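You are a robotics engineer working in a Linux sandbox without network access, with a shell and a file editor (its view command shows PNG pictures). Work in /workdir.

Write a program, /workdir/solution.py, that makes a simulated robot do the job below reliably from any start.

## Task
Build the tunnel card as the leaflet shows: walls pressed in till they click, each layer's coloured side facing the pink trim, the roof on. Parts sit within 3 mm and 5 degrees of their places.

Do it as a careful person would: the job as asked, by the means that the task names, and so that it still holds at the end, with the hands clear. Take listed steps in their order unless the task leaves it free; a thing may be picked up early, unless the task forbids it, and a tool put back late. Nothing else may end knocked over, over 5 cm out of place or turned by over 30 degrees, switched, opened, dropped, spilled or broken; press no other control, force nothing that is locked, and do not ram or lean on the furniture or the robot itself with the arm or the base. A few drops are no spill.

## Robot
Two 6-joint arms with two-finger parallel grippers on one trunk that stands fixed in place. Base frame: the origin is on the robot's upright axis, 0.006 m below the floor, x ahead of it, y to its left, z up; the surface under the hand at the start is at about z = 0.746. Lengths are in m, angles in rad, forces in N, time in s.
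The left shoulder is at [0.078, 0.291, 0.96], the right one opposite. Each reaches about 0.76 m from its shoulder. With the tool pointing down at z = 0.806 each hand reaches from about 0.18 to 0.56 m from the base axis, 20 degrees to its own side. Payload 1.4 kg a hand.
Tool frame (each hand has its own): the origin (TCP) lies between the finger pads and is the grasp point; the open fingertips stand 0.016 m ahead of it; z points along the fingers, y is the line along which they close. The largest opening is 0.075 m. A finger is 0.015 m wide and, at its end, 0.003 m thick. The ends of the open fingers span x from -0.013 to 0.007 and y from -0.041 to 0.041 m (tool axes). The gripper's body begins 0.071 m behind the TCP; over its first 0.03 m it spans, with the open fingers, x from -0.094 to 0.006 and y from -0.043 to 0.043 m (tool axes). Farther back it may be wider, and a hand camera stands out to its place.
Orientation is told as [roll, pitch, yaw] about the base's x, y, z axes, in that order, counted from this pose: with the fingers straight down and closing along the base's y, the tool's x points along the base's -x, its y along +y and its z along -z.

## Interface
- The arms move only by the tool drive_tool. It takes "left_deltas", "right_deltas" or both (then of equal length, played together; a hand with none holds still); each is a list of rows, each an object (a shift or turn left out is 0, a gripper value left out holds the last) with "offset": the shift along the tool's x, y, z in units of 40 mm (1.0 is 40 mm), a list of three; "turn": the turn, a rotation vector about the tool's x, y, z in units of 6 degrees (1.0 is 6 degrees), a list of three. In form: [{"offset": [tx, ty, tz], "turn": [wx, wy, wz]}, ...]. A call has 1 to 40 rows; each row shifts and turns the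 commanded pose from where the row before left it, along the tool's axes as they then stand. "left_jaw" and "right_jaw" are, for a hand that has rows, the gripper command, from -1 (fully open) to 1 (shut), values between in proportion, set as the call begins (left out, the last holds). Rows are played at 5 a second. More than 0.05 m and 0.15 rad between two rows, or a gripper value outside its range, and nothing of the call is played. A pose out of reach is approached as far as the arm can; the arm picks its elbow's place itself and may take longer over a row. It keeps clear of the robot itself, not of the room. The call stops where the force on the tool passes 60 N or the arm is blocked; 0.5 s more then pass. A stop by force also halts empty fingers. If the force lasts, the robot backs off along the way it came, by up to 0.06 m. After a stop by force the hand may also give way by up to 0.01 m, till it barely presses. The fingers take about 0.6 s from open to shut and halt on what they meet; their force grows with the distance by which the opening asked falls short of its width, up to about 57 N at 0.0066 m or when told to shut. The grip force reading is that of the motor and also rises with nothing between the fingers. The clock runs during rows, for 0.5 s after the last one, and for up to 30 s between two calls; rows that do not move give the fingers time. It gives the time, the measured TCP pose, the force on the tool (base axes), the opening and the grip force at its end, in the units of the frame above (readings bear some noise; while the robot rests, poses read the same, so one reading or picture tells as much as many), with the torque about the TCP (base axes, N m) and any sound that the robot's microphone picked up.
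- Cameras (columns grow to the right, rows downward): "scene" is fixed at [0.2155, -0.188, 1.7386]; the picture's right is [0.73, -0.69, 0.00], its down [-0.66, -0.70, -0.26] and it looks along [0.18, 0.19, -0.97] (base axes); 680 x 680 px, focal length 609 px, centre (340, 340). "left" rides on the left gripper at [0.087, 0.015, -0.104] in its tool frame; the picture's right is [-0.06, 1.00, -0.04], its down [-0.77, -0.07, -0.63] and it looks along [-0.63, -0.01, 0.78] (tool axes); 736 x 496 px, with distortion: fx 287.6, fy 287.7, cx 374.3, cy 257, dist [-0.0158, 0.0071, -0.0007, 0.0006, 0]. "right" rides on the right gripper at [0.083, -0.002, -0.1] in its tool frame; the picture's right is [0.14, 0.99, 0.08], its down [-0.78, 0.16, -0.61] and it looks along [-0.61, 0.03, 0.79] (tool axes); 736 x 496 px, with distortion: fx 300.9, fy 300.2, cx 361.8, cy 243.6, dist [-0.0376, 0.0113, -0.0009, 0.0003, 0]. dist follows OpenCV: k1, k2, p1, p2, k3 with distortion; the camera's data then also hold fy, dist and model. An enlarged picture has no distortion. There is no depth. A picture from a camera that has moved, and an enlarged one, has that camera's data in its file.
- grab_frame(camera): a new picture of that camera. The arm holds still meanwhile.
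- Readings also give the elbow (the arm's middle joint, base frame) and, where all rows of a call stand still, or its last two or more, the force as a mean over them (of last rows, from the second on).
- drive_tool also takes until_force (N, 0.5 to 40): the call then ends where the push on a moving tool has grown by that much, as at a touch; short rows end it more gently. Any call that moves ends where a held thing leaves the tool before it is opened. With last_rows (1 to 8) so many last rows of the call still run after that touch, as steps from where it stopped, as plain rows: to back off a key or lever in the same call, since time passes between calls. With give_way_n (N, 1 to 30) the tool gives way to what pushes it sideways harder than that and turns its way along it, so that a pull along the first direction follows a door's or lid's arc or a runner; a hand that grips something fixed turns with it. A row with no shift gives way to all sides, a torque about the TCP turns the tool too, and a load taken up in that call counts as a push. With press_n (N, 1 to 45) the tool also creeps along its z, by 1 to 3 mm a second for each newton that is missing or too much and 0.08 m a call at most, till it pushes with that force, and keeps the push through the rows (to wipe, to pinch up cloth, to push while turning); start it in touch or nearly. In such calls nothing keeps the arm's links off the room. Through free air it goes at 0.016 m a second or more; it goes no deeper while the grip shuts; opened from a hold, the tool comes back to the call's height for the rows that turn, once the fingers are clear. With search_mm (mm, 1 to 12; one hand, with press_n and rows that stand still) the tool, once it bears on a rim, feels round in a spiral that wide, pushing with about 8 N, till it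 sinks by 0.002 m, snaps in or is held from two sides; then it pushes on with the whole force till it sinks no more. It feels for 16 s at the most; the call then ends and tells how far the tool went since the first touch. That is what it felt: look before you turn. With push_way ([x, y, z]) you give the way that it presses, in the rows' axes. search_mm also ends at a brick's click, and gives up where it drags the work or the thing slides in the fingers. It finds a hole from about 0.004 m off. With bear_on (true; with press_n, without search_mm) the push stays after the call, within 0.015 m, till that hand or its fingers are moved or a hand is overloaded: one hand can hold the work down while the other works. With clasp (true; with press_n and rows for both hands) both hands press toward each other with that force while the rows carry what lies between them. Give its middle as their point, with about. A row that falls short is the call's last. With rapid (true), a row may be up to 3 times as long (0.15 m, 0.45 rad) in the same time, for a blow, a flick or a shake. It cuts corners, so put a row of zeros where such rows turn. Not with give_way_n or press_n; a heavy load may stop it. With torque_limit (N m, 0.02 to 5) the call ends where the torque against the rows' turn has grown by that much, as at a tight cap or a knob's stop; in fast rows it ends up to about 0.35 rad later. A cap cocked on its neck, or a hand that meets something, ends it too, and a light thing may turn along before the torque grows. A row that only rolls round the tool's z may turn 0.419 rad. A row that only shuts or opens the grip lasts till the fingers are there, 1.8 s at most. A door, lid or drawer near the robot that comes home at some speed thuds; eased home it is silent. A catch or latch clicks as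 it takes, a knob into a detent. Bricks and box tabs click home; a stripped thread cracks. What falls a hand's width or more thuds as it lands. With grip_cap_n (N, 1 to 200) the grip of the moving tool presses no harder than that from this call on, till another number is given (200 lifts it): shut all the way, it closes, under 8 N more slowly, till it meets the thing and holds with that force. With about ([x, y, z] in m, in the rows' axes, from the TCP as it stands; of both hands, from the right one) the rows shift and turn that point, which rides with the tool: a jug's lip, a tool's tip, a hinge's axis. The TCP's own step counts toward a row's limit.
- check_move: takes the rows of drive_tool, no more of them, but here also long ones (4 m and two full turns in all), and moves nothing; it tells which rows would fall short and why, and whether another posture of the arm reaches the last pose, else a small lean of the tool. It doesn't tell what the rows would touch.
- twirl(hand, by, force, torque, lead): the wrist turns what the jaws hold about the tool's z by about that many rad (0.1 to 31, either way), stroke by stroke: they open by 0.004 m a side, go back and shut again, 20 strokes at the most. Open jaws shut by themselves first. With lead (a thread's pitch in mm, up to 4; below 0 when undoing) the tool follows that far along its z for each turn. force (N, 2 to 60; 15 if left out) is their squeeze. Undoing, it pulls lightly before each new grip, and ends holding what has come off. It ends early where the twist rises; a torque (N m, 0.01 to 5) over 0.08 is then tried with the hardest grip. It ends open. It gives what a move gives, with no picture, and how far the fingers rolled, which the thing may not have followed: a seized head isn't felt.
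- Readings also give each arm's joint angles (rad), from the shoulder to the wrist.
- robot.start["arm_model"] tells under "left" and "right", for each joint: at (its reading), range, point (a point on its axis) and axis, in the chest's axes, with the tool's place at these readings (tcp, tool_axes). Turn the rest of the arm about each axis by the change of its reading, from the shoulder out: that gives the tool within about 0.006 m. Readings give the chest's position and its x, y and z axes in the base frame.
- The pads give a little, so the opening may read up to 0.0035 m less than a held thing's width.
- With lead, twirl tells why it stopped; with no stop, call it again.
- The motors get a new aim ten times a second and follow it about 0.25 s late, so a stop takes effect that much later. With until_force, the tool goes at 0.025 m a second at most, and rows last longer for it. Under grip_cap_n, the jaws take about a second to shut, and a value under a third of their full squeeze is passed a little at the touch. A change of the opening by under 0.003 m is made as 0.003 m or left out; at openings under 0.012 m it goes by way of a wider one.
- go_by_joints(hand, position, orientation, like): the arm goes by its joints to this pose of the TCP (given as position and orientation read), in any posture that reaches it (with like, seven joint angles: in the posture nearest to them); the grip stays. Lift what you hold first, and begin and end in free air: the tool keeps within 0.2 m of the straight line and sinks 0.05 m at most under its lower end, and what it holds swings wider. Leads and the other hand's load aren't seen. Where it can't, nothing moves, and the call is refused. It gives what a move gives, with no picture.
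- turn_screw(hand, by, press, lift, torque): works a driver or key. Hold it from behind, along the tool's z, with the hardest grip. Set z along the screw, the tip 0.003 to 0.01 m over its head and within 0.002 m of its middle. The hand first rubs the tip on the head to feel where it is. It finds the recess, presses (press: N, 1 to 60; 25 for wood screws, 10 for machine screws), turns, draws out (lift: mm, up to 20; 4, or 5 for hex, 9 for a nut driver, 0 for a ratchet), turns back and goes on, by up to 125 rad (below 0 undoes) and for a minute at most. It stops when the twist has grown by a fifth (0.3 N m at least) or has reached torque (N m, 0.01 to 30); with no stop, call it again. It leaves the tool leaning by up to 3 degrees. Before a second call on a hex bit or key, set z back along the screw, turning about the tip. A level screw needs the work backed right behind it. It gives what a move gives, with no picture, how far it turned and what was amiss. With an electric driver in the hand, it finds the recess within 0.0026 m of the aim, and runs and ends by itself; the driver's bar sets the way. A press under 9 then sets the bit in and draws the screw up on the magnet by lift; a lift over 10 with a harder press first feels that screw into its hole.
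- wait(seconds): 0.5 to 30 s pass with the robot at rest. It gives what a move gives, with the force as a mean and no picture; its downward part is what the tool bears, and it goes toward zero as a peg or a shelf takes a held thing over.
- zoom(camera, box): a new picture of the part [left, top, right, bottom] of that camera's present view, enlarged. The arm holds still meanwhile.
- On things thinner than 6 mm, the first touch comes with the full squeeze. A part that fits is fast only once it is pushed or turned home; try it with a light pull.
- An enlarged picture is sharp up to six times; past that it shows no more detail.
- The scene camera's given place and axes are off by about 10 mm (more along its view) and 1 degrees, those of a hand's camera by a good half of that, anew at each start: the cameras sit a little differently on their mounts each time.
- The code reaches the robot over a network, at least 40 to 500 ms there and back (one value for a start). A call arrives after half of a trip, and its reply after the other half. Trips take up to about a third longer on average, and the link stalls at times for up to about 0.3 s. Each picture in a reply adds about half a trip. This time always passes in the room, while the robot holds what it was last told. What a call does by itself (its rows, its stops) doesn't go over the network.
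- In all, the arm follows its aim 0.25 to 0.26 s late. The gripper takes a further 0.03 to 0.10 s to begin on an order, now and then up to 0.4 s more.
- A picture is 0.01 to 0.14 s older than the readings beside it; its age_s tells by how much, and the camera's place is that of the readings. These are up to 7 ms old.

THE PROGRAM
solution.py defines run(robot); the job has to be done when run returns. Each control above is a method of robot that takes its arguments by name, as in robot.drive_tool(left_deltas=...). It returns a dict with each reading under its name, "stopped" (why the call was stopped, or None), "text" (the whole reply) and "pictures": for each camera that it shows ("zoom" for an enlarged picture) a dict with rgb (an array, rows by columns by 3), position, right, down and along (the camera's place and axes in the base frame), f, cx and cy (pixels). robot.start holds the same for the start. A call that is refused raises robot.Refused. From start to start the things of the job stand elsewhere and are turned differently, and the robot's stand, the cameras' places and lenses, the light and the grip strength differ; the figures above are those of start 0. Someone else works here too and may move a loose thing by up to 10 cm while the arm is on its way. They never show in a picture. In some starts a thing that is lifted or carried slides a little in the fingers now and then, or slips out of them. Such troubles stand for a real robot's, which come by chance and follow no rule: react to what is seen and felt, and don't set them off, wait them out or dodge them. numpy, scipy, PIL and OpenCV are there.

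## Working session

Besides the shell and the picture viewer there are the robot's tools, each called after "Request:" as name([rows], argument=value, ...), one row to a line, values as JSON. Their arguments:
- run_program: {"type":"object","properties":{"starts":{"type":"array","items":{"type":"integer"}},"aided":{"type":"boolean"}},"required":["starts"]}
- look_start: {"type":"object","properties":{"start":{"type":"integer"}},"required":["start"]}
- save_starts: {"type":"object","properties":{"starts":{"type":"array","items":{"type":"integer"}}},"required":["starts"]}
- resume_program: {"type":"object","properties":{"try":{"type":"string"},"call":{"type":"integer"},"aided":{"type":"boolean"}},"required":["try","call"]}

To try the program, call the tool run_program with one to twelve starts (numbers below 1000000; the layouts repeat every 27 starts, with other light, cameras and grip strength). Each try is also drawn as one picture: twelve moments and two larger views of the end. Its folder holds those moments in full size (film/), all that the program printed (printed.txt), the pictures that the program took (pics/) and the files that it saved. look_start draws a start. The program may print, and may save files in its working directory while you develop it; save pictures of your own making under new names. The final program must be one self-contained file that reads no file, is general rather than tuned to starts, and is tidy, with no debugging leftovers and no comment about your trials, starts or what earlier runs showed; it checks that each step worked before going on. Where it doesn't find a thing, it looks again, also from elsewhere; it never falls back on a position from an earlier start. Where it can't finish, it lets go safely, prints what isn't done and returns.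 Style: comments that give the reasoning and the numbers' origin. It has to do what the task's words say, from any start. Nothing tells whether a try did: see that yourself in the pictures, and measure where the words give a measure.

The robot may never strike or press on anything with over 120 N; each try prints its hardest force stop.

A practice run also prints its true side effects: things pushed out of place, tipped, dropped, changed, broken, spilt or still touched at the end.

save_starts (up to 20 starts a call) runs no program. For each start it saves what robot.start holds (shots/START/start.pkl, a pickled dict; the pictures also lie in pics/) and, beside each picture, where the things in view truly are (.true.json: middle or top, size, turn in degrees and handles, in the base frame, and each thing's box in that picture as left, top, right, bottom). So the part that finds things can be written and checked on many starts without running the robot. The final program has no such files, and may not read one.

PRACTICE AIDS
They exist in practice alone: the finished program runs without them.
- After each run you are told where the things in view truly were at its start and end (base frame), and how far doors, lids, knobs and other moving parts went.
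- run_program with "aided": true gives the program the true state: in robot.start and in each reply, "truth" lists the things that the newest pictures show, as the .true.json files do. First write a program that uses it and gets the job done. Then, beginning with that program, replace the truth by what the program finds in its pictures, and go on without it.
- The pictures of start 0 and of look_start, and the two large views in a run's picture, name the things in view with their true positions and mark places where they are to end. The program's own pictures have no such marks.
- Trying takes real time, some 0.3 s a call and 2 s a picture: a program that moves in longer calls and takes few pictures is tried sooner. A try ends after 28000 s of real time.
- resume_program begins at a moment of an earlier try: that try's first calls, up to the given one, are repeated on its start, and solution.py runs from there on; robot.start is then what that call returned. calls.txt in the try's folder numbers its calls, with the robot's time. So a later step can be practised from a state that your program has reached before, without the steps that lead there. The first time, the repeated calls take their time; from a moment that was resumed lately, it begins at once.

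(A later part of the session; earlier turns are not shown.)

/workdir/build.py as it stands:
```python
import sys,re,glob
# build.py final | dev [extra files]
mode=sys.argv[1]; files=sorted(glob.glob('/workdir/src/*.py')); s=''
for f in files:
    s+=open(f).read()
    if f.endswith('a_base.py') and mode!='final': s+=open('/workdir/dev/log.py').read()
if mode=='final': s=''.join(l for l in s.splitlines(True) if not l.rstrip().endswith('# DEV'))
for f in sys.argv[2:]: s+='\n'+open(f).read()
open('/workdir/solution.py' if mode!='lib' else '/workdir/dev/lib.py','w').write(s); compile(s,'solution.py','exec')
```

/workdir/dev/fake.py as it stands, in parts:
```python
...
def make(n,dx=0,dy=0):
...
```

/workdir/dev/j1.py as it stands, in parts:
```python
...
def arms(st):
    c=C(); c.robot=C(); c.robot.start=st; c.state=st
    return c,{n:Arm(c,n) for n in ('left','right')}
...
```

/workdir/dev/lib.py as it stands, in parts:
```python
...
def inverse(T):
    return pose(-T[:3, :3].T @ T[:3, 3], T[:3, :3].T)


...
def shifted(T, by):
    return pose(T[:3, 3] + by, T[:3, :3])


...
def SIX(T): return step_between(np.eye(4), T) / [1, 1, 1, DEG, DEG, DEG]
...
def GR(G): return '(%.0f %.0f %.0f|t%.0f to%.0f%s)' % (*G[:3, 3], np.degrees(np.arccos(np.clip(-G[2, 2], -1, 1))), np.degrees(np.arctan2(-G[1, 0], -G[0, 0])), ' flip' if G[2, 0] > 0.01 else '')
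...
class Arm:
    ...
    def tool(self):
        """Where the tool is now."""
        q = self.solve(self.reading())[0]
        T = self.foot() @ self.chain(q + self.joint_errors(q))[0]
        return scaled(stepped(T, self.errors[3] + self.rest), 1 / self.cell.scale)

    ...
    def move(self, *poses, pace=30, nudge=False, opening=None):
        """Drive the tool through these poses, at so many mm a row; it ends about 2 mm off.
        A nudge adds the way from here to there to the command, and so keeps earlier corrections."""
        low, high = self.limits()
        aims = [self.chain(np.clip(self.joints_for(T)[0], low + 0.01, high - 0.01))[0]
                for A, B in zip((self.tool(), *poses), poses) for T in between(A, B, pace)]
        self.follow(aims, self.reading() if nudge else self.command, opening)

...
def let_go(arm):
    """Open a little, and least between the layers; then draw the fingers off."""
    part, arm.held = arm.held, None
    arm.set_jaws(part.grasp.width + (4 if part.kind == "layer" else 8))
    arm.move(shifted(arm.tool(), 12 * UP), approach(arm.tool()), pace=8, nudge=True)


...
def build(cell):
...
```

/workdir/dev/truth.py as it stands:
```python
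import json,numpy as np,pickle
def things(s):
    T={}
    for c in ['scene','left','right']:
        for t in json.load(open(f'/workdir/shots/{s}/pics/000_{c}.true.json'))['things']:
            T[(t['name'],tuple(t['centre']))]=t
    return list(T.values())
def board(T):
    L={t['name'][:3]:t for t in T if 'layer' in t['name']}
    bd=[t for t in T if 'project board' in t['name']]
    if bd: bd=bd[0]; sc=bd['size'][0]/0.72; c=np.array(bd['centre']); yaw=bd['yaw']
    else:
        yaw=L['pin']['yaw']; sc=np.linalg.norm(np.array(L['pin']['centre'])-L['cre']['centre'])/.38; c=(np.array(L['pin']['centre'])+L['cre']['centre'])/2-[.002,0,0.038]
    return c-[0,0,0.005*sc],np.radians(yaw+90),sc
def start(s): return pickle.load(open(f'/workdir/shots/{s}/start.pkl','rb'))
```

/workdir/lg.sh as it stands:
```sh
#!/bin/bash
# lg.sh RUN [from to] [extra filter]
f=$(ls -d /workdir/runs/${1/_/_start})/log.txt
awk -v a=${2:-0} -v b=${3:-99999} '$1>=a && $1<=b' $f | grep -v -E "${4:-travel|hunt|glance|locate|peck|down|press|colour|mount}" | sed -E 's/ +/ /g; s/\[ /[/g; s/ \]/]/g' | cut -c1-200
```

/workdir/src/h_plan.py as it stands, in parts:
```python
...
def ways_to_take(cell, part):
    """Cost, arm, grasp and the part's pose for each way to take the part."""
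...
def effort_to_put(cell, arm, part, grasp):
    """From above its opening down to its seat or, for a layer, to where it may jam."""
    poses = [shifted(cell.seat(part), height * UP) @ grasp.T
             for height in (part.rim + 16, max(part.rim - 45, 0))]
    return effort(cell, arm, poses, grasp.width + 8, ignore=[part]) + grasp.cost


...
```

```bash
cd /workdir; ./lg.sh 093_151 210 420 'travel|hunt|locate|colour|mount|glance|by parts|peck' | cut -c1-170; ./lg.sh 093_151 420 900 'travel|hunt|locate|colour|mount|glance|by parts|peck|watch' | cut -c1-170
```

```text
210 317s plan purple layer 14.908 left (0 -17 87|t66 to-90)
216 327s closed 2.4 [0.29 0.47 0.86 -0.04 -0.18 0.29]
221 337s watch purple layer 0.827 [2.56 1.92 28.71 0.36 -0.45 0.43] slid [-0.62 1.42 -0.89 0.04 0.06 0.27] base [-0.45 -0.84 0.1] bend 0.164
225 340s watch purple layer 0.96 [-0.47 0.72 2.83 0.46 0.45 0.06] slid [-0.04 -0.13 -0.14 -0.14 -0.15 0.09] base [-0.6 -1.17 0.01] bend 0.09
233 351s watch purple layer 0.866 [0.13 -0.42 -3.67 -0.62 -0.61 0.18] slid [-2.76 0.38 0.1 -0.03 -0.02 -0.77] base [0.44 -2.22 -0.88] bend 4.217
233 351s IN purple layer 0
243 363s CAUGHT purple layer 0 [-7.6, 4.5, -1.3] 88:-1.3,1.2,0.9 84:-1.1,1.6,-0.7 84:-0.4,0.6,3.0 80:0.1,0.7,1.6 76:-1.0,0.4,-0.1 77:0.5,0.4,3.7
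249 368s watch purple layer 0.891 [-0.19 -0. -9.79 -0.11 -0.06 0.01] slid [1.24 -0.66 -0.32 -0.16 0. -0.09] base [0.75 -5. -1.39] bend 1.029
252 372s CAUGHT purple layer 1 [8.5, -6.1, 2.3] 89:2.7,-1.5,0.4
260 381s watch purple layer 0.601 [-1.76 4.25 3.95 -1.06 0.44 1.3] slid [-4.7 2.59 -3.07 -1.13 -0.03 0.27] base [-0.18 -5.93 -3.07] bend 4.935
273 408s watch purple layer 0.85 [1.93 2.93 0.51 0.6 -0.25 1.01] slid [3.56 -2.59 2.46 0.93 0.04 -0.4] base [-1.19 -6.26 -3.67] bend 0.34
278 415s watch purple layer 0.909 [-7.43 4.35 2.44 1.54 0.61 0.54] slid [3.8 -3.06 2.77 1.15 -0.01 -0.32] base [-1.38 -6.38 -3.76] bend 0.267
295 432s watch purple layer 0.955 [-4.14 0.68 2.72 0.11 0.41 -0.23] slid [-0.02 -0.12 -0.58 0.09 0.05 -0.31] base [-1.51 -6.4 -3.81] bend 0.546
298 436s TEXT ['left hand out of reach, approached as far as the arm can: row 1 (row 1: the arm is stretched; short by 0.003 m and 0.0 rad)'] None
307 442s watch purple layer 0.446 [10.45 -2.46 -6.87 -3.5 -0.74 3.37] slid [4.77 -1.98 -1.81 -3. -0.02 3.] base [-1.39 -6.83 -4.04] bend 12.052
312 449s watch purple layer 0.927 [-4.73 2.33 6.58 0.21 0.26 0.71] slid [0.12 0.22 -1.14 -0.03 -0.04 0.41] base [-1.41 -6.9 -4.11] bend 0.416
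322 457s watch purple layer 0.914 [-6.09 2.71 5.51 0.3 0.16 0.21] slid [-0.28 -0.24 -0.01 0.13 0.05 0.01] base [-1.4 -6.96 -4.1] bend 0.395
335 469s watch purple layer 0.572 [7.58 -0.27 -7.12 -0.51 -0.42 -6.76] slid [7.68 -0.09 -0.05 -0.11 -0.1 -6.14] base [-1.48 -7.02 -4.12] bend 9.014
340 480s watch purple layer 0.717 [-4.01 4.96 -1.89 0.65 0.89 -1.9] slid [5.49 2.21 -1.01 -0.1 0.07 -1.61] base [-1.58 -6.98 -4.09] bend 8.717
347 489s watch purple layer 0.926 [0.44 -3.09 15.54 -0.07 -0.07 0.2] slid [-1.29 -1.57 1.02 0.06 -0.13 -0.51] base [-1.65 -7.1 -4.08] bend 3.916
358 500s watch purple layer 0.861 [1.47 -0.76 8.92 0.45 -0.06 0.4] slid [0.08 0.19 0.31 0.26 0.08 0.38] base [-1.62 -7.36 -4.17] bend 2.648
364 506s watch purple layer 0.873 [-0.12 0.34 -7.04 0.34 -0.03 0.37] slid [-1.4 -0.55 -0.02 -0.16 -0.17 -0.29] base [-1.56 -7.43 -4.21] bend 2.189
364 506s IN purple layer 7
370 514s CAUGHT purple layer 2 [9.3, -5.8, 4.0] 90:0.5,-1.6,0.9 88:1.7,-0.8,1.7 82:0.6,-0.4,-2.1 81:0.1,-1.3,0.9 81:2.3,-1.1,3.0
376 520s watch purple layer 0.877 [0.15 -0.18 -5.23 0.21 0.56 -0.46] slid [2.78 0.35 0.56 0.08 -0.04 -1.09] base [-1.64 -5.31 -4.54] bend 1.92
379 524s CAUGHT purple layer 3 [-6.7, 4.9, -0.2] 92:0.1,-0.2,1.6 91:2.7,-0.6,3.4
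387 532s watch purple layer 0.905 [0.29 0.19 8.63 -0.23 -0.37 1.47] slid [1.14 -0.26 0.04 -0. -0.03 -1.13] base [-4.37 -3.17 -7.19] bend 0.977
395 540s watch purple layer 0.875 [-1.97 2.78 4.93 0.16 0.55 -0.02] slid [3.59 -0.18 -0.01 -0.08 -0.05 -0.54] base [-4.35 -3.15 -7.2] bend 3.405
412 556s watch purple layer 0.823 [3.16 2.45 6.83 -0.04 -0.07 -0.24] slid [2.19 0.46 -0.02 -0.18 0.04 -0.6] base [-4.43 -4.45 -7.21] bend 6.412
429 573s TROUBLE the purple layer is not to be seen in the fingers
472 639s TEXT ['left hand out of reach, approached as far as the arm can: row 1 (row 1: the arm is stretched; short by 0.005 m and 0.017 rad)'] None
510 680s TEXT ['left hand out of reach, approached as far as the arm can: row 2 (row 2: the arm is stretched; short by 0.003 m and 0.017 rad)'] None
588 771s TROUBLE the purple layer did not go in
614 804s TEXT ['left hand out of reach, approached as far as the arm can: row 2 (row 2: the arm is stretched; short by 0.003 m and 0.0 rad)'] None
666 866s TEXT ['left hand out of reach, approached as far as the arm can: row 1 (row 1: the arm is stretched; short by 0.004 m and 0.017 rad)'] None
688 889s IN purple layer 6
698 905s CAUGHT purple layer 0 [-0.7, 0.0, 1.2] 72:-13.3,5.3,-6.7 70:-12.8,5.2,-4.2 70:-11.8,3.8,-0.4 67:-10.5,4.7,-0.6 66:-9.3,2.4,1.5 58:-9.4,3.7,-3.2
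724 931s IN purple layer 1
729 939s CAUGHT purple layer 1 [-1.9, -1.0, -1.2] 85:-5.5,2.3,-1.5
753 987s TEXT ['stops so far: 1', 'stopped in row 4 (left hand): the arm was blocked; the commanded pose is now the measured one'] stopped in row 4 (left hand): the arm w
753 987s TROUBLE the left arm was stopped in row 4 (left hand): the arm was blocked; the commanded pose is now the measured one
754 989s TEXT ['stops so far: 1'] None
755 991s TEXT ['stops so far: 1'] None
756 992s TEXT ['stops so far: 1'] None
757 995s TEXT ['stops so far: 1'] None
758 996s TEXT ['stops so far: 1'] None
759 998s TEXT ['stops so far: 1'] None
762 1000s TEXT ['stops so far: 1'] None
766 1003s TEXT ['stops so far: 1'] None
767 1004s TEXT ['stops so far: 1'] None
768 1006s TEXT ['stops so far: 1'] None
769 1008s TEXT ['stops so far: 2', 'stopped in row 5 (left hand): the arm was blocked; the commanded pose is now the measured one'] stopped in row 5 (left hand): the arm 
769 1008s TROUBLE the left arm was stopped in row 5 (left hand): the arm was blocked; the commanded pose is now the measured one
770 1010s TEXT ['stops so far: 2'] None
771 1012s TEXT ['stops so far: 2'] None
772 1014s TEXT ['stops so far: 2'] None
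773 1016s TEXT ['stops so far: 2'] None
774 1017s TEXT ['stops so far: 2'] None
775 1019s TEXT ['stops so far: 2'] None
778 1022s TEXT ['stops so far: 2'] None
782 1025s TEXT ['stops so far: 2'] None
783 1026s TEXT ['stops so far: 2'] None
784 1028s TEXT ['stops so far: 2'] None
785 1030s TEXT ['stops so far: 3', 'stopped in row 5 (left hand): the arm was blocked; the commanded pose is now the measured one'] stopped in row 5 (left hand): the arm 
785 1030s TROUBLE the left arm was stopped in row 5 (left hand): the arm was blocked; the commanded pose is now the measured one
786 1032s TEXT ['stops so far: 3'] None
786 1032s TROUBLE no free way for the left arm
787 1036s TEXT ['left hand out of reach, approached as far as the arm can: row 2 (row 2: joint 3 at its end (1 is at the shoulder); short by 0.013 m and 0.0 rad)', 'stops
788 1037s TEXT ['left hand out of reach, approached as far as the arm can: row 4 (row 4: joint 3 at its end (1 is at the shoulder); short by 0.004 m and 0.0 rad)', 'stops
789 1038s TEXT ['left hand out of reach, approached as far as the arm can: row 3 (row 3: joint 3 at its end (1 is at the shoulder); short by 0.003 m and 0.0 rad)', 'stops
790 1040s TEXT ['stops so far: 3'] None
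791 1042s TEXT ['stops so far: 3'] None
792 1047s TEXT ['stops so far: 4', 'stopped in row 17 (left hand): the arm was blocked; the commanded pose is now the measured one'] stopped in row 17 (left hand): the ar
792 1047s TROUBLE the left arm was stopped in row 17 (left hand): the arm was blocked; the commanded pose is now the measured one
793 1048s TEXT ['left hand out of reach, approached as far as the arm can: row 1 (row 1: joint 3, 4 at its end (1 is at the shoulder); short by 0.03 m and 0.017 rad)', 's
```

```bash
cd /workdir/dev; cat > opts.py <<'E'
import sys
from fake import *
def show(cell,part):
    takes=ways_to_take(cell,part)
    rows=sorted([(w[0]+effort_to_put(cell,w[1],part,w[2]),w[0],w[2].cost,w[1].name,GR(w[2].T)) for w in takes])[:5]
    if rows and rows[0][0]<10: return
    print(part.name,'drawn',cell.drawn)
    for r in rows: print('  direct %.1f take %.1f g %.1f'%r[:3],*r[3:])
    for r in sorted([(w[0]+w[2].cost/2,w[0],w[1].name,GR(w[2].T)) for w in takes])[:4]: print('  take %.1f %.1f'%r[:2],*r[2:])
    for r in sorted([(effort_to_put(cell,a,part,g),a.name,GR(g.T)) for a,g in product(cell.arms,part.grasps)])[:4]: print('  put %.1f'%r[0],*r[1:])
_p=lib.plan
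lib.plan=lambda c,p:(show(c,p),_p(c,p))[1]
for n in map(int,sys.argv[1:]):
    print('==',n); lib.LOG=lambda *a:None; rb,cell=make(n); lib.build(cell)
E
OMP_NUM_THREADS=1 timeout 550 python3 opts.py 16 18 9 20
```

```text
== 16
purple layer drawn False
  put 4.4 right (0 0 87|t58 to90)
  put 4.5 right (0 0 87|t38 to-90 flip)
  put 4.6 right (0 0 87|t30 to-90 flip)
  put 4.6 right (0 0 87|t50 to90)
purple layer drawn True
  direct 12.6 take 4.9 g 5.4 right (0 -51 87|t66 to90)
  direct 13.5 take 7.4 g 4.2 right (0 -34 87|t66 to90)
  take 7.6 4.9 right (0 -51 87|t66 to90)
  take 9.5 7.4 right (0 -34 87|t66 to90)
  put 4.1 right (0 0 87|t30 to-90 flip)
  put 4.1 right (0 0 87|t50 to90)
  put 4.2 right (0 0 87|t58 to90)
  put 4.3 right (0 0 87|t38 to-90 flip)
The tunnel card is built.
== 18
purple layer drawn False
  put 4.0 left (0 0 87|t50 to-90)
  put 4.1 left (0 0 87|t58 to-90)
  put 4.1 left (0 17 87|t50 to-90)
  put 4.3 left (0 17 87|t58 to-90)
roof drawn True
  direct 16.7 take 2.6 g 10.5 right (-13 -62 18|t40 to-0)
  direct 16.9 take 2.1 g 10.1 right (-11 -62 18|t32 to-0)
  direct 19.5 take 5.1 g 10.9 right (-16 62 18|t48 to-0)
  direct 20.8 take 3.5 g 9.7 right (-8 -62 18|t24 to-0)
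  direct 23.8 take 2.7 g 10.5 right (-13 62 18|t40 to-0)
  take 7.2 2.1 right (-11 -62 18|t32 to-0)
  take 7.4 3.6 right (-11 -62 13|t32 to-0)
  take 7.4 2.4 right (-11 62 18|t32 to-0)
  take 7.6 3.8 right (-11 62 13|t32 to-0)
  put 2.9 left (0 0 11|t24 to-90)
  put 2.9 left (0 0 11|t32 to-90)
  put 2.9 left (0 20 11|t24 to-90)
  put 3.1 left (0 20 11|t32 to-90)
The tunnel card is built.
== 9
The tunnel card is built.
== 20
roof drawn False
  direct 18.0 take 4.6 g 10.5 right (-13 -62 18|t40 to-0)
  direct 18.2 take 4.6 g 10.5 right (-13 62 18|t40 to-0)
  take 9.8 4.6 right (-13 -62 18|t40 to-0)
  take 9.8 4.6 right (-13 62 18|t40 to-0)
  put 2.6 right (0 -20 11|t0 to-90)
  put 2.9 right (0 0 11|t0 to-90)
  put 3.2 right (0 0 11|t32 to90)
  put 3.2 right (0 0 11|t24 to90)
The tunnel card is built.
```

```bash
cd /workdir/dev; cat truth.py | head -30; python3 - <<'E'
import truth,numpy as np
for n in range(27):
    try:
        T=truth.things(n); c,yaw,sc=truth.board(T); print(n,(c*1000).round(),round(np.degrees(yaw),1),round(sc,3))
    except Exception as e: print(n,e)
E
grep -h TROUBLE ../runs/0[3-9]*/log.txt | sed -E 's/^[0-9]+ [0-9]+s //; s/(left|right|orange|purple|teal|pink|cream) //g; s/row [0-9]+/row/' | cut -c1-90 | sort | uniq -c | sort -rn | head -30; grep -l "has been moved" ../runs/*/log.txt
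```

```text
import json,numpy as np,pickle
def things(s):
    T={}
    for c in ['scene','left','right']:
        for t in json.load(open(f'/workdir/shots/{s}/pics/000_{c}.true.json'))['things']:
            T[(t['name'],tuple(t['centre']))]=t
    return list(T.values())
def board(T):
    L={t['name'][:3]:t for t in T if 'layer' in t['name']}
    bd=[t for t in T if 'project board' in t['name']]
    if bd: bd=bd[0]; sc=bd['size'][0]/0.72; c=np.array(bd['centre']); yaw=bd['yaw']
    else:
        yaw=L['pin']['yaw']; sc=np.linalg.norm(np.array(L['pin']['centre'])-L['cre']['centre'])/.38; c=(np.array(L['pin']['centre'])+L['cre']['centre'])/2-[.002,0,0.038]
    return c-[0,0,0.005*sc],np.radians(yaw+90),sc
def start(s): return pickle.load(open(f'/workdir/shots/{s}/start.pkl','rb'))
0 [470. -36. 754.] -4.0 0.974
1 [433.  10. 740.] -2.0 0.961
2 [436. -40. 755.] -3.0 0.975
3 [451. -52. 749.] 6.0 0.989
4 [408. -33. 745.] -7.0 0.929
5 [432. -87. 748.] 3.0 0.989
6 [450. -36. 752.] -4.0 0.976
7 [ 456. -153.  748.] -3.0 0.951
8 [ 494. -124.  752.] -2.0 0.999
9 [501.  16. 754.] 5.0 0.967
10 [ 477. -100.  749.] 0.0 0.924
11 [470.  56. 747.] 1.0 0.983
12 [457. -25. 748.] -6.0 0.962
13 [ 399. -134.  756.] -4.0 0.978
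14 [522. -81. 743.] 0.0 0.956
15 [446. -57. 739.] 5.0 0.929
16 [ 527. -122.  758.] -5.0 0.989
17 [414.  -6. 743.] -3.0 0.938
18 [519.  73. 755.] 5.0 0.951
19 [438. -39. 743.] 5.0 0.997
20 [487. -57. 755.] 3.0 0.985
21 [ 472. -138.  744.] 1.0 0.986
22 [ 489. -125.  744.] 0.0 0.982
23 [437.  32. 738.] 3.0 0.96
24 [504. -18. 755.] -3.0 0.99
25 [427. -37. 755.] 0.0 0.996
26 [500.  80. 754.] 6.0 0.942
     17 TROUBLE the layer is not to be seen in the fingers
     15 TROUBLE no free way for the arm
     14 TROUBLE the layer is not in its place
      9 TROUBLE the base is not to be seen
      7 TROUBLE the layer has been moved
      5 TROUBLE the layer has come out of its grooves
      5 TROUBLE the hand has run into something
      4 TROUBLE the wall is not in its place
      4 TROUBLE the roof is not to be seen in the fingers
      4 TROUBLE the arm was stopped in row (hand): the arm was blocked; the commanded pose is now 
      2 TROUBLE the layer sticks in its stand
      2 TROUBLE the layer can't be taken where it is
      2 TROUBLE the arm was stopped in row (hand): the held thing the tool; the commanded pose is 
      1 TROUBLE the wall does not go home
      1 TROUBLE the roof has been moved
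      1 TROUBLE the layer did not go in
      1 TROUBLE the arm was stopped in row (hand): the force on the tool passed its limit at 67 N 
      1 TROUBLE the arm finds no view of the board
../runs/031_start22/log.txt
../runs/039_start25/log.txt
../runs/047_start68/log.txt
../runs/047_start70/log.txt
../runs/047_start72/log.txt
../runs/081_start146/log.txt
../runs/089_start160/log.txt
```

```bash
cd /workdir; grep -H "has been moved" runs/*/log.txt | cut -c1-120; cat dev/tr.py; cat dev/log.py
```

```text
runs/031_start22/log.txt:139 241s TROUBLE the purple layer has been moved
runs/031_start22/log.txt:545 827s TROUBLE the cream layer has been moved
runs/039_start25/log.txt:251 438s TROUBLE the cream layer has been moved
runs/047_start68/log.txt:194 299s TROUBLE the purple layer has been moved
runs/047_start68/log.txt:371 558s TROUBLE the cream layer has been moved
runs/047_start70/log.txt:194 314s TROUBLE the teal layer has been moved
runs/047_start72/log.txt:313 508s TROUBLE the cream layer has been moved
runs/081_start146/log.txt:440 590s TROUBLE the roof has been moved
runs/089_start160/log.txt:    raise Trouble(f"the {part.name} has been moved")
runs/089_start160/log.txt:<run_path>.Trouble: the teal layer has been moved
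# tr.py RUN first last names... : truth along the calls
import sys,pickle,glob
r=sys.argv[1]; run=sorted(glob.glob('/workdir/runs/'+(r.replace('_','_start') if '_' in r else '*_start'+r)))[-1]; f=open(run+'/calls.pkl','rb'); last=None
while True:
    try: c=pickle.load(f)
    except EOFError: break
    if int(sys.argv[2])<=c[0]<=int(sys.argv[3]) and 'truth' in c[3]:
        t=c[3]['truth']; t=t['things'] if isinstance(t,dict) else t
        s=' | '.join('%s %s y%d t%d z%s'%(n,[round(v*1000) for v in x['centre']],x['yaw'],x['tilt'],[round(v*1000) for v in x['foot_top_z']]) for n in sys.argv[4:] for x in t if n in x['name'])
        if s!=last: print(c[0],c[1][:5],s)
        last=s
import pickle, time, traceback
np.set_printoptions(precision=2, suppress=True, linewidth=250)
DEV = dict(calls=0, t=0.0, n=0)
def LOG(*a):
    with open('log.txt', 'a') as f:
        print('%d %.0fs' % (DEV['calls'], DEV['t']), *[round(float(x), 3) if isinstance(x, (float, np.floating)) else x for x in a], file=f)
def SIX(T): return step_between(np.eye(4), T) / [1, 1, 1, DEG, DEG, DEG]
def SNAP(tag, views, bodies):
    DEV['n'] += 1
    with open('snaps.pkl', 'ab') as f:
        pickle.dump(dict(tag=tag, call=DEV['calls'], views=[(v.T, [(v.src, np.packbits(v.usable))]) for v in views], bodies=[(b.name, b.T) for b in bodies]), f)
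class Spy:
    def __init__(s, robot): s.r = robot; s.start = robot.start; s.Refused = robot.Refused
    def __getattr__(s, name):
        def call(**k):
            if 'cell' in DEV:
                with open('states.pkl', 'ab') as f: pickle.dump((DEV['calls'], STATE(DEV['cell'])), f)
            DEV['calls'] += 1
            o = getattr(s.r, name)(**k)
            DEV['t'] = o.get('time', DEV['t'])
            for c, d in o.get('pictures', {}).items(): d['src'] = '%03d_%s' % (DEV['calls'], c)
            if name not in ('zoom', 'grab_frame'):
                extra = [l for l in o['text'].split('\n') if not l.startswith(('time', 'left_', 'right_', 'chest', 'left joints', 'right joints'))]
                if extra or o['stopped']: LOG('  TEXT', extra, o['stopped'])
            with open('calls.pkl', 'ab') as f: pickle.dump((DEV['calls'], name, k, {a: b for a, b in o.items() if a != 'pictures'}), f)
            return o
        return call
def GR(G): return '(%.0f %.0f %.0f|t%.0f to%.0f%s)' % (*G[:3, 3], np.degrees(np.arccos(np.clip(-G[2, 2], -1, 1))), np.degrees(np.arctan2(-G[1, 0], -G[0, 0])), ' flip' if G[2, 0] > 0.01 else '')
def STATE(cell):
    return dict(stand=cell.stand, scale=cell.scale, base=cell.base.T, sight=[(a.name, q, T) for a, q, T in cell.sightings],
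                arms=[dict({k: getattr(a, k) for k in ('mount', 'command', 'errors', 'rest', 'grip')}, held=a.held and a.held.name) for a in cell.arms],
                parts=[(p.kind, p.name, p.T, p.place, p.placed, p.clicked, p.arm and p.arm.name, p.grasp and tuple(p.grasp)) for p in cell.parts])
def RESTORE(cell, s):
    cell.stand, cell.scale, cell.base.T = s['stand'], s['scale'], s['base']; cell.parts = []
    cell.sightings = [(cell.arms[a == 'right'], q, T) for a, q, T in s['sight']]
    for kind, name, T, place, placed, *more in s['parts']:
        p = Part(kind, name, (0, 0, 0), place[:3, 3]); p.T, p.placed = T, placed; cell.parts.append(p)
        if more: p.clicked, p.arm = more[0], more[1] and cell.arms[more[1] == 'right']
        p.grasp = Grasp(*more[2]) if len(more) > 2 and more[2] else p.grasps[6] if kind == 'wall' else None
        if kind == 'layer': p.shape, p.colour = [(layer_shape(l[1]), l[2]) for l in LAYERS if l[0] in name][0]
    for a, d in zip(cell.arms, s['arms']):
        vars(a).update(d); a.held = next((p for p in cell.parts if p.name == d['held']), None)
        if a.held: a.held.arm = a
        for p in cell.parts:
            if p.arm is a and d.get('grasp') and not p.placed: p.grasp = Grasp(*d['grasp'])
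```

```bash
cd /workdir; grep " plan roof" runs/0[5-9]*/log.txt | awk '$5>10' | cut -c1-120; cat dev/resume.py; cat dev/x5.py | head -30
```

```text
runs/055_start101/log.txt:269 390s plan roof 17.603 right (-13 62 18|t40 to-0)
runs/055_start107/log.txt:349 505s plan roof 11.426 right (0 0 13|t40 to90)
runs/055_start90/log.txt:287 496s plan roof 13.157 right (0 0 13|t40 to90)
runs/055_start92/log.txt:379 610s plan roof 16.093 right (-13 -62 18|t40 to-0)
runs/055_start92/log.txt:418 690s plan roof 10.41 right (0 -40 13|t24 to90)
runs/055_start99/log.txt:346 479s plan roof 16.222 right (-8 -62 18|t24 to-0) HAND (0 20 11|t48 to-90) [ -28.29 -102.69 
runs/062_start117/log.txt:323 473s plan roof 12.299 right (0 0 13|t40 to90)
runs/062_start119/log.txt:360 555s plan roof 16.051 right (-13 -62 18|t40 to-0)
runs/062_start119/log.txt:399 630s plan roof 15.975 right (-13 -62 18|t40 to-0)
runs/065_start126/log.txt:337 538s plan roof 16.551 right (-13 -62 18|t40 to-0)
runs/065_start128/log.txt:322 517s plan roof 16.768 right (-13 62 18|t40 to-0)
runs/070_start128/log.txt:417 625s plan roof 17.493 right (-13 62 18|t40 to-0)
runs/070_start134/log.txt:404 515s plan roof 10.516 right (0 -40 13|t40 to90)
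runs/081_start144/log.txt:406 619s plan roof 12.926 right (0 0 13|t40 to90)
runs/081_start144/log.txt:446 702s plan roof 10.064 right (0 0 13|t40 to90)
runs/081_start146/log.txt:395 509s plan roof 16.0 right (-13 -62 18|t40 to-0)
runs/081_start146/log.txt:437 583s plan roof 11.989 right (0 -40 13|t16 to90)
runs/081_start146/log.txt:449 603s plan roof 11.344 right (0 -40 13|t16 to90)
runs/081_start153/log.txt:493 656s plan roof 16.385 right (-11 -62 18|t32 to-0)
runs/081_start155/log.txt:385 553s plan roof 18.286 right (-13 62 18|t40 to-0)
runs/082_start155/log.txt:386 556s plan roof 18.286 right (-13 62 18|t40 to-0)
runs/092_start128/log.txt:485 703s plan roof 16.607 right (-13 62 18|t40 to-0)
runs/092_start171/log.txt:445 556s plan roof 13.643 right (0 0 13|t40 to90)
runs/092_start171/log.txt:485 626s plan roof 10.198 right (0 0 13|t40 to90)
runs/092_start180/log.txt:485 631s plan roof 16.493 right (-13 -62 18|t40 to-0)
# resume.py RUN CALL exp.py : solution.py = dev build + state before call CALL+1 + exp.py's trial(cell)
from snap import *
import glob,base64,zlib,truth
run=rundir(sys.argv[1]); call=int(sys.argv[2]); s=dict(records(run+'/states.pkl'))[call]
first=[r for r in sorted(glob.glob('/workdir/runs/*_start'+run.split('start')[-1])) if glob.glob(r+'/pics/000_scene.json') and glob.glob(r+'/pics/000_left.json')][0]
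pics={c:load(first+'/pics/000_%s.png'%c) for c in ('left','right','scene')}
for d in pics.values(): d['rgb']=d['rgb']*0
blob=base64.b64encode(zlib.compress(pickle.dumps((s,pics,truth.start(0)['arm_model'])))).decode()
open('/tmp/res.py','w').write(open(sys.argv[3]).read()+'''
def run(robot):
    import base64, zlib
    s, pics, model = pickle.loads(zlib.decompress(base64.b64decode("%s")))
    robot = Spy(robot); robot.start = dict(robot.start, pictures=pics, arm_model=model); DEV['calls'] = %d
    cell = DEV['cell'] = Cell(robot); RESTORE(cell, s)
    try: trial(cell)
    except Exception: LOG(traceback.format_exc()); print(traceback.format_exc()[-300:])
'''%(blob,call))
subprocess.run(['python3','/workdir/build.py','dev','/tmp/res.py'])
HS = [(8, 10), (14, 20), (27, 25)]
def tt(cell):
    t = cell.state.get('truth', []); t = t['things'] if isinstance(t, dict) else t
    d = {x['name'].split()[0] + x['name'].split()[-1]: x for x in t}
    b, l = d.get('tunnelbase'), d.get('teallayer')
    if not (b and l): return [0, 0, 0]
    return [round((l['centre'][i] - b['centre'][i]) * 1000) for i in (0, 2)] + [b['tilt']]
def trial(cell):
    part = [p for p in cell.parts if 'teal' in p.name][0]; arm = part.arm; arm.held = part
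    for h, n in HS:
        print('\nh', h, end=': ')
        for i in range(n):
            goal = cell.seat(part) @ pose((0, -0.6, h))
            for _ in range(14):
                z = step_between(goal, part.T)[2]
                if z < 3: steer(arm, goal, max(z - 4, -5), 0.4)
            steer(arm, goal, 3, 0.4)
            before = tt(cell)
            if before[2]: print('HOOK', end='')
            arm.held = None
            arm.set_jaws(11)
            after = tt(cell)
            print('%d,%d>%d,%d%s' % (*before[:2], *after[:2], ' POP' * cell.popped), end=' | ')
            if cell.popped: return
            part.T = cell.seat(part); T = part.T @ part.grasp.T
            if i % 3 == 2: measure_tunnel(cell, [cell.glance(cell.other(arm))])
            arm.move(T, pace=8, nudge=True); arm.settle(T, 0.8); arm.set_jaws(0); hold(arm, part, part.grasp)
```

```bash
cd /workdir; ./lg.sh 093_178 40 70 'travel|hunt|locate|peck|glance| press' | cut -c1-100; cat > dev/x6.py <<'E'
def trial(cell):
    arm = cell.arms[0]
    T = arm.tool()
    for i in range(1, 9):
        arm.move(shifted(T, np.array([-8.5, 3, 0]) * i), pace=4, nudge=True)
        print(SIX(inverse(T) @ arm.tool()), cell.state['left_force'], cell.popped)
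    let_go(arm)
E
c=$(grep -m1 PRESSED runs/093_start178/log.txt | cut -d' ' -f1); echo $c; cd dev; python3 resume.py 093_178 $c x6.py
```

```text
41 80s watch left wall 0.918 [-0.28 1.37 9.77 0.13 0.4 -0.2] slid [-0.06 -0.14 0.08 -0.05 0.12 -0.21
48 88s watch left wall 0.93 [-0.48 0.07 -4.72 -0.14 -0.05 0.37] slid [-0. -0.05 -0.11 -0.02 0.01 -0.
48 88s IN left wall 0
49 90s TEXT ['heard: snap'] None
50 92s PRESSED left wall 3 1.234 1
56 96s scan [0.98 0.92]
56 96s PLACED left wall 0.94 [-0.1 -0.14 0.18 -0.01 -0.1 -0.34] base [-0.84 1.52 0.5] bow -0.181
56 96s plan right wall 4.272 right (-2 0 86|t15 to-0)
61 112s closed 11.2 [0.08 -0.48 -0.11 -0.17 -0. -0.]
66 124s watch right wall 0.796 [-3.9 3.11 29.27 -0.1 0.31 -0.37] slid [-0.11 0.12 0.29 0.08 -0. -0.1
70 128s watch right wall 0.883 [1.62 -2.3 7.55 -0.25 -0.17 0.35] slid [-0.02 0.07 0.3 0.01 0.11 0.18
50
```

Request:
resume_program(try="runs/093_start178", call=50, aided=true)

```text
start 178: the program ran to its end; ended at 104 s after 8 calls; force stops 0; side effects: tunnel wall0 is still touched; picture: runs/094_start178/film.png
truly, at the start (base frame, m): orange sky layer middle [0.435, -0.304, 0.802], turned -95.0 degrees; purple hill layer middle [0.631, 0.058, 0.794], turned -95.0 degrees; teal tree layer middle [0.459, 0.072, 0.797], turned -95.0 degrees; pink tulip layer middle [0.517, -0.31, 0.8], turned -95.0 degrees; cream window layer middle [0.541, 0.065, 0.802], turned -95.0 degrees; tunnel card roof middle [0.602, -0.372, 0.771], turned 105.0 degrees; white grooved wall middle [0.572, 0.186, 0.809], turned 85.0 degrees; white grooved wall middle [0.463, -0.43, 0.809], turned 85.0 degrees; tunnel card base middle [0.529, -0.123, 0.763], turned -95.0 degrees; blue project board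 middle [0.527, -0.123, 0.762], turned -95.0 degrees
truly, at the end (base frame, m): orange sky layer middle [0.435, -0.304, 0.802], turned -95.0 degrees; purple hill layer middle [0.631, 0.058, 0.794], turned -95.0 degrees; teal tree layer middle [0.459, 0.072, 0.797], turned -95.0 degrees; pink tulip layer middle [0.517, -0.31, 0.8], turned -95.0 degrees; cream window layer middle [0.541, 0.065, 0.802], turned -95.0 degrees; tunnel card roof middle [0.602, -0.372, 0.771], turned 105.0 degrees; white grooved wall middle [0.478, -0.03, 0.813], turned 86.0 degrees; white grooved wall middle [0.463, -0.43, 0.809], turned 85.0 degrees; tunnel card base middle [0.465, -0.091, 0.763], turned -94.0 degrees; blue project board middle [0.527, -0.123, 0.762], turned -95.0 degrees; tunnel card leaflet middle [0.799, -0.208, 0.882], turned -96.0 degrees
[ 4.64  1.59 -4.56  0.35 -0.42 -0.01] [5.2, -5.1, 0.4] False
[ 11.2    6.62 -11.66   0.14  -0.17  -0.07] [7.3, -5.2, 0.2] False
[ 17.44   8.22 -17.83  -0.2    0.12  -0.39] [5.9, -5.8, -0.8] False
[ 23.43  12.13 -23.15  -0.02  -0.18  -0.25] [5.3, -5.7, 0.6] False
[ 29.74  15.57 -29.68   0.21  -0.25  -0.09] [5.3, -4.7, 0.0] False
[ 36.47  17.   -36.71   0.25  -0.05   0.07] [5.0, -5.7, 0.0] False
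[ 42.21  21.02 -42.8    0.02   0.32  -0.07] [2.5, -0.5, 0.1] False
[ 46.97  24.3  -47.58   0.09   0.18  -0.1 ] [4.7, -3.3, -1.2] False
l)
         ~~~~~^^^^^^
  File "solution.py", line 1909, in trial
    let_go(arm)
    ~~~~~~^^^^^
  File "solution.py", line 1505, in let_go
    arm.set_jaws(part.grasp.width + (4 if part.kind == "layer" else 8))
                 ^^^^^^^^^^
AttributeError: 'NoneType' object has no attribute 'grasp'
```

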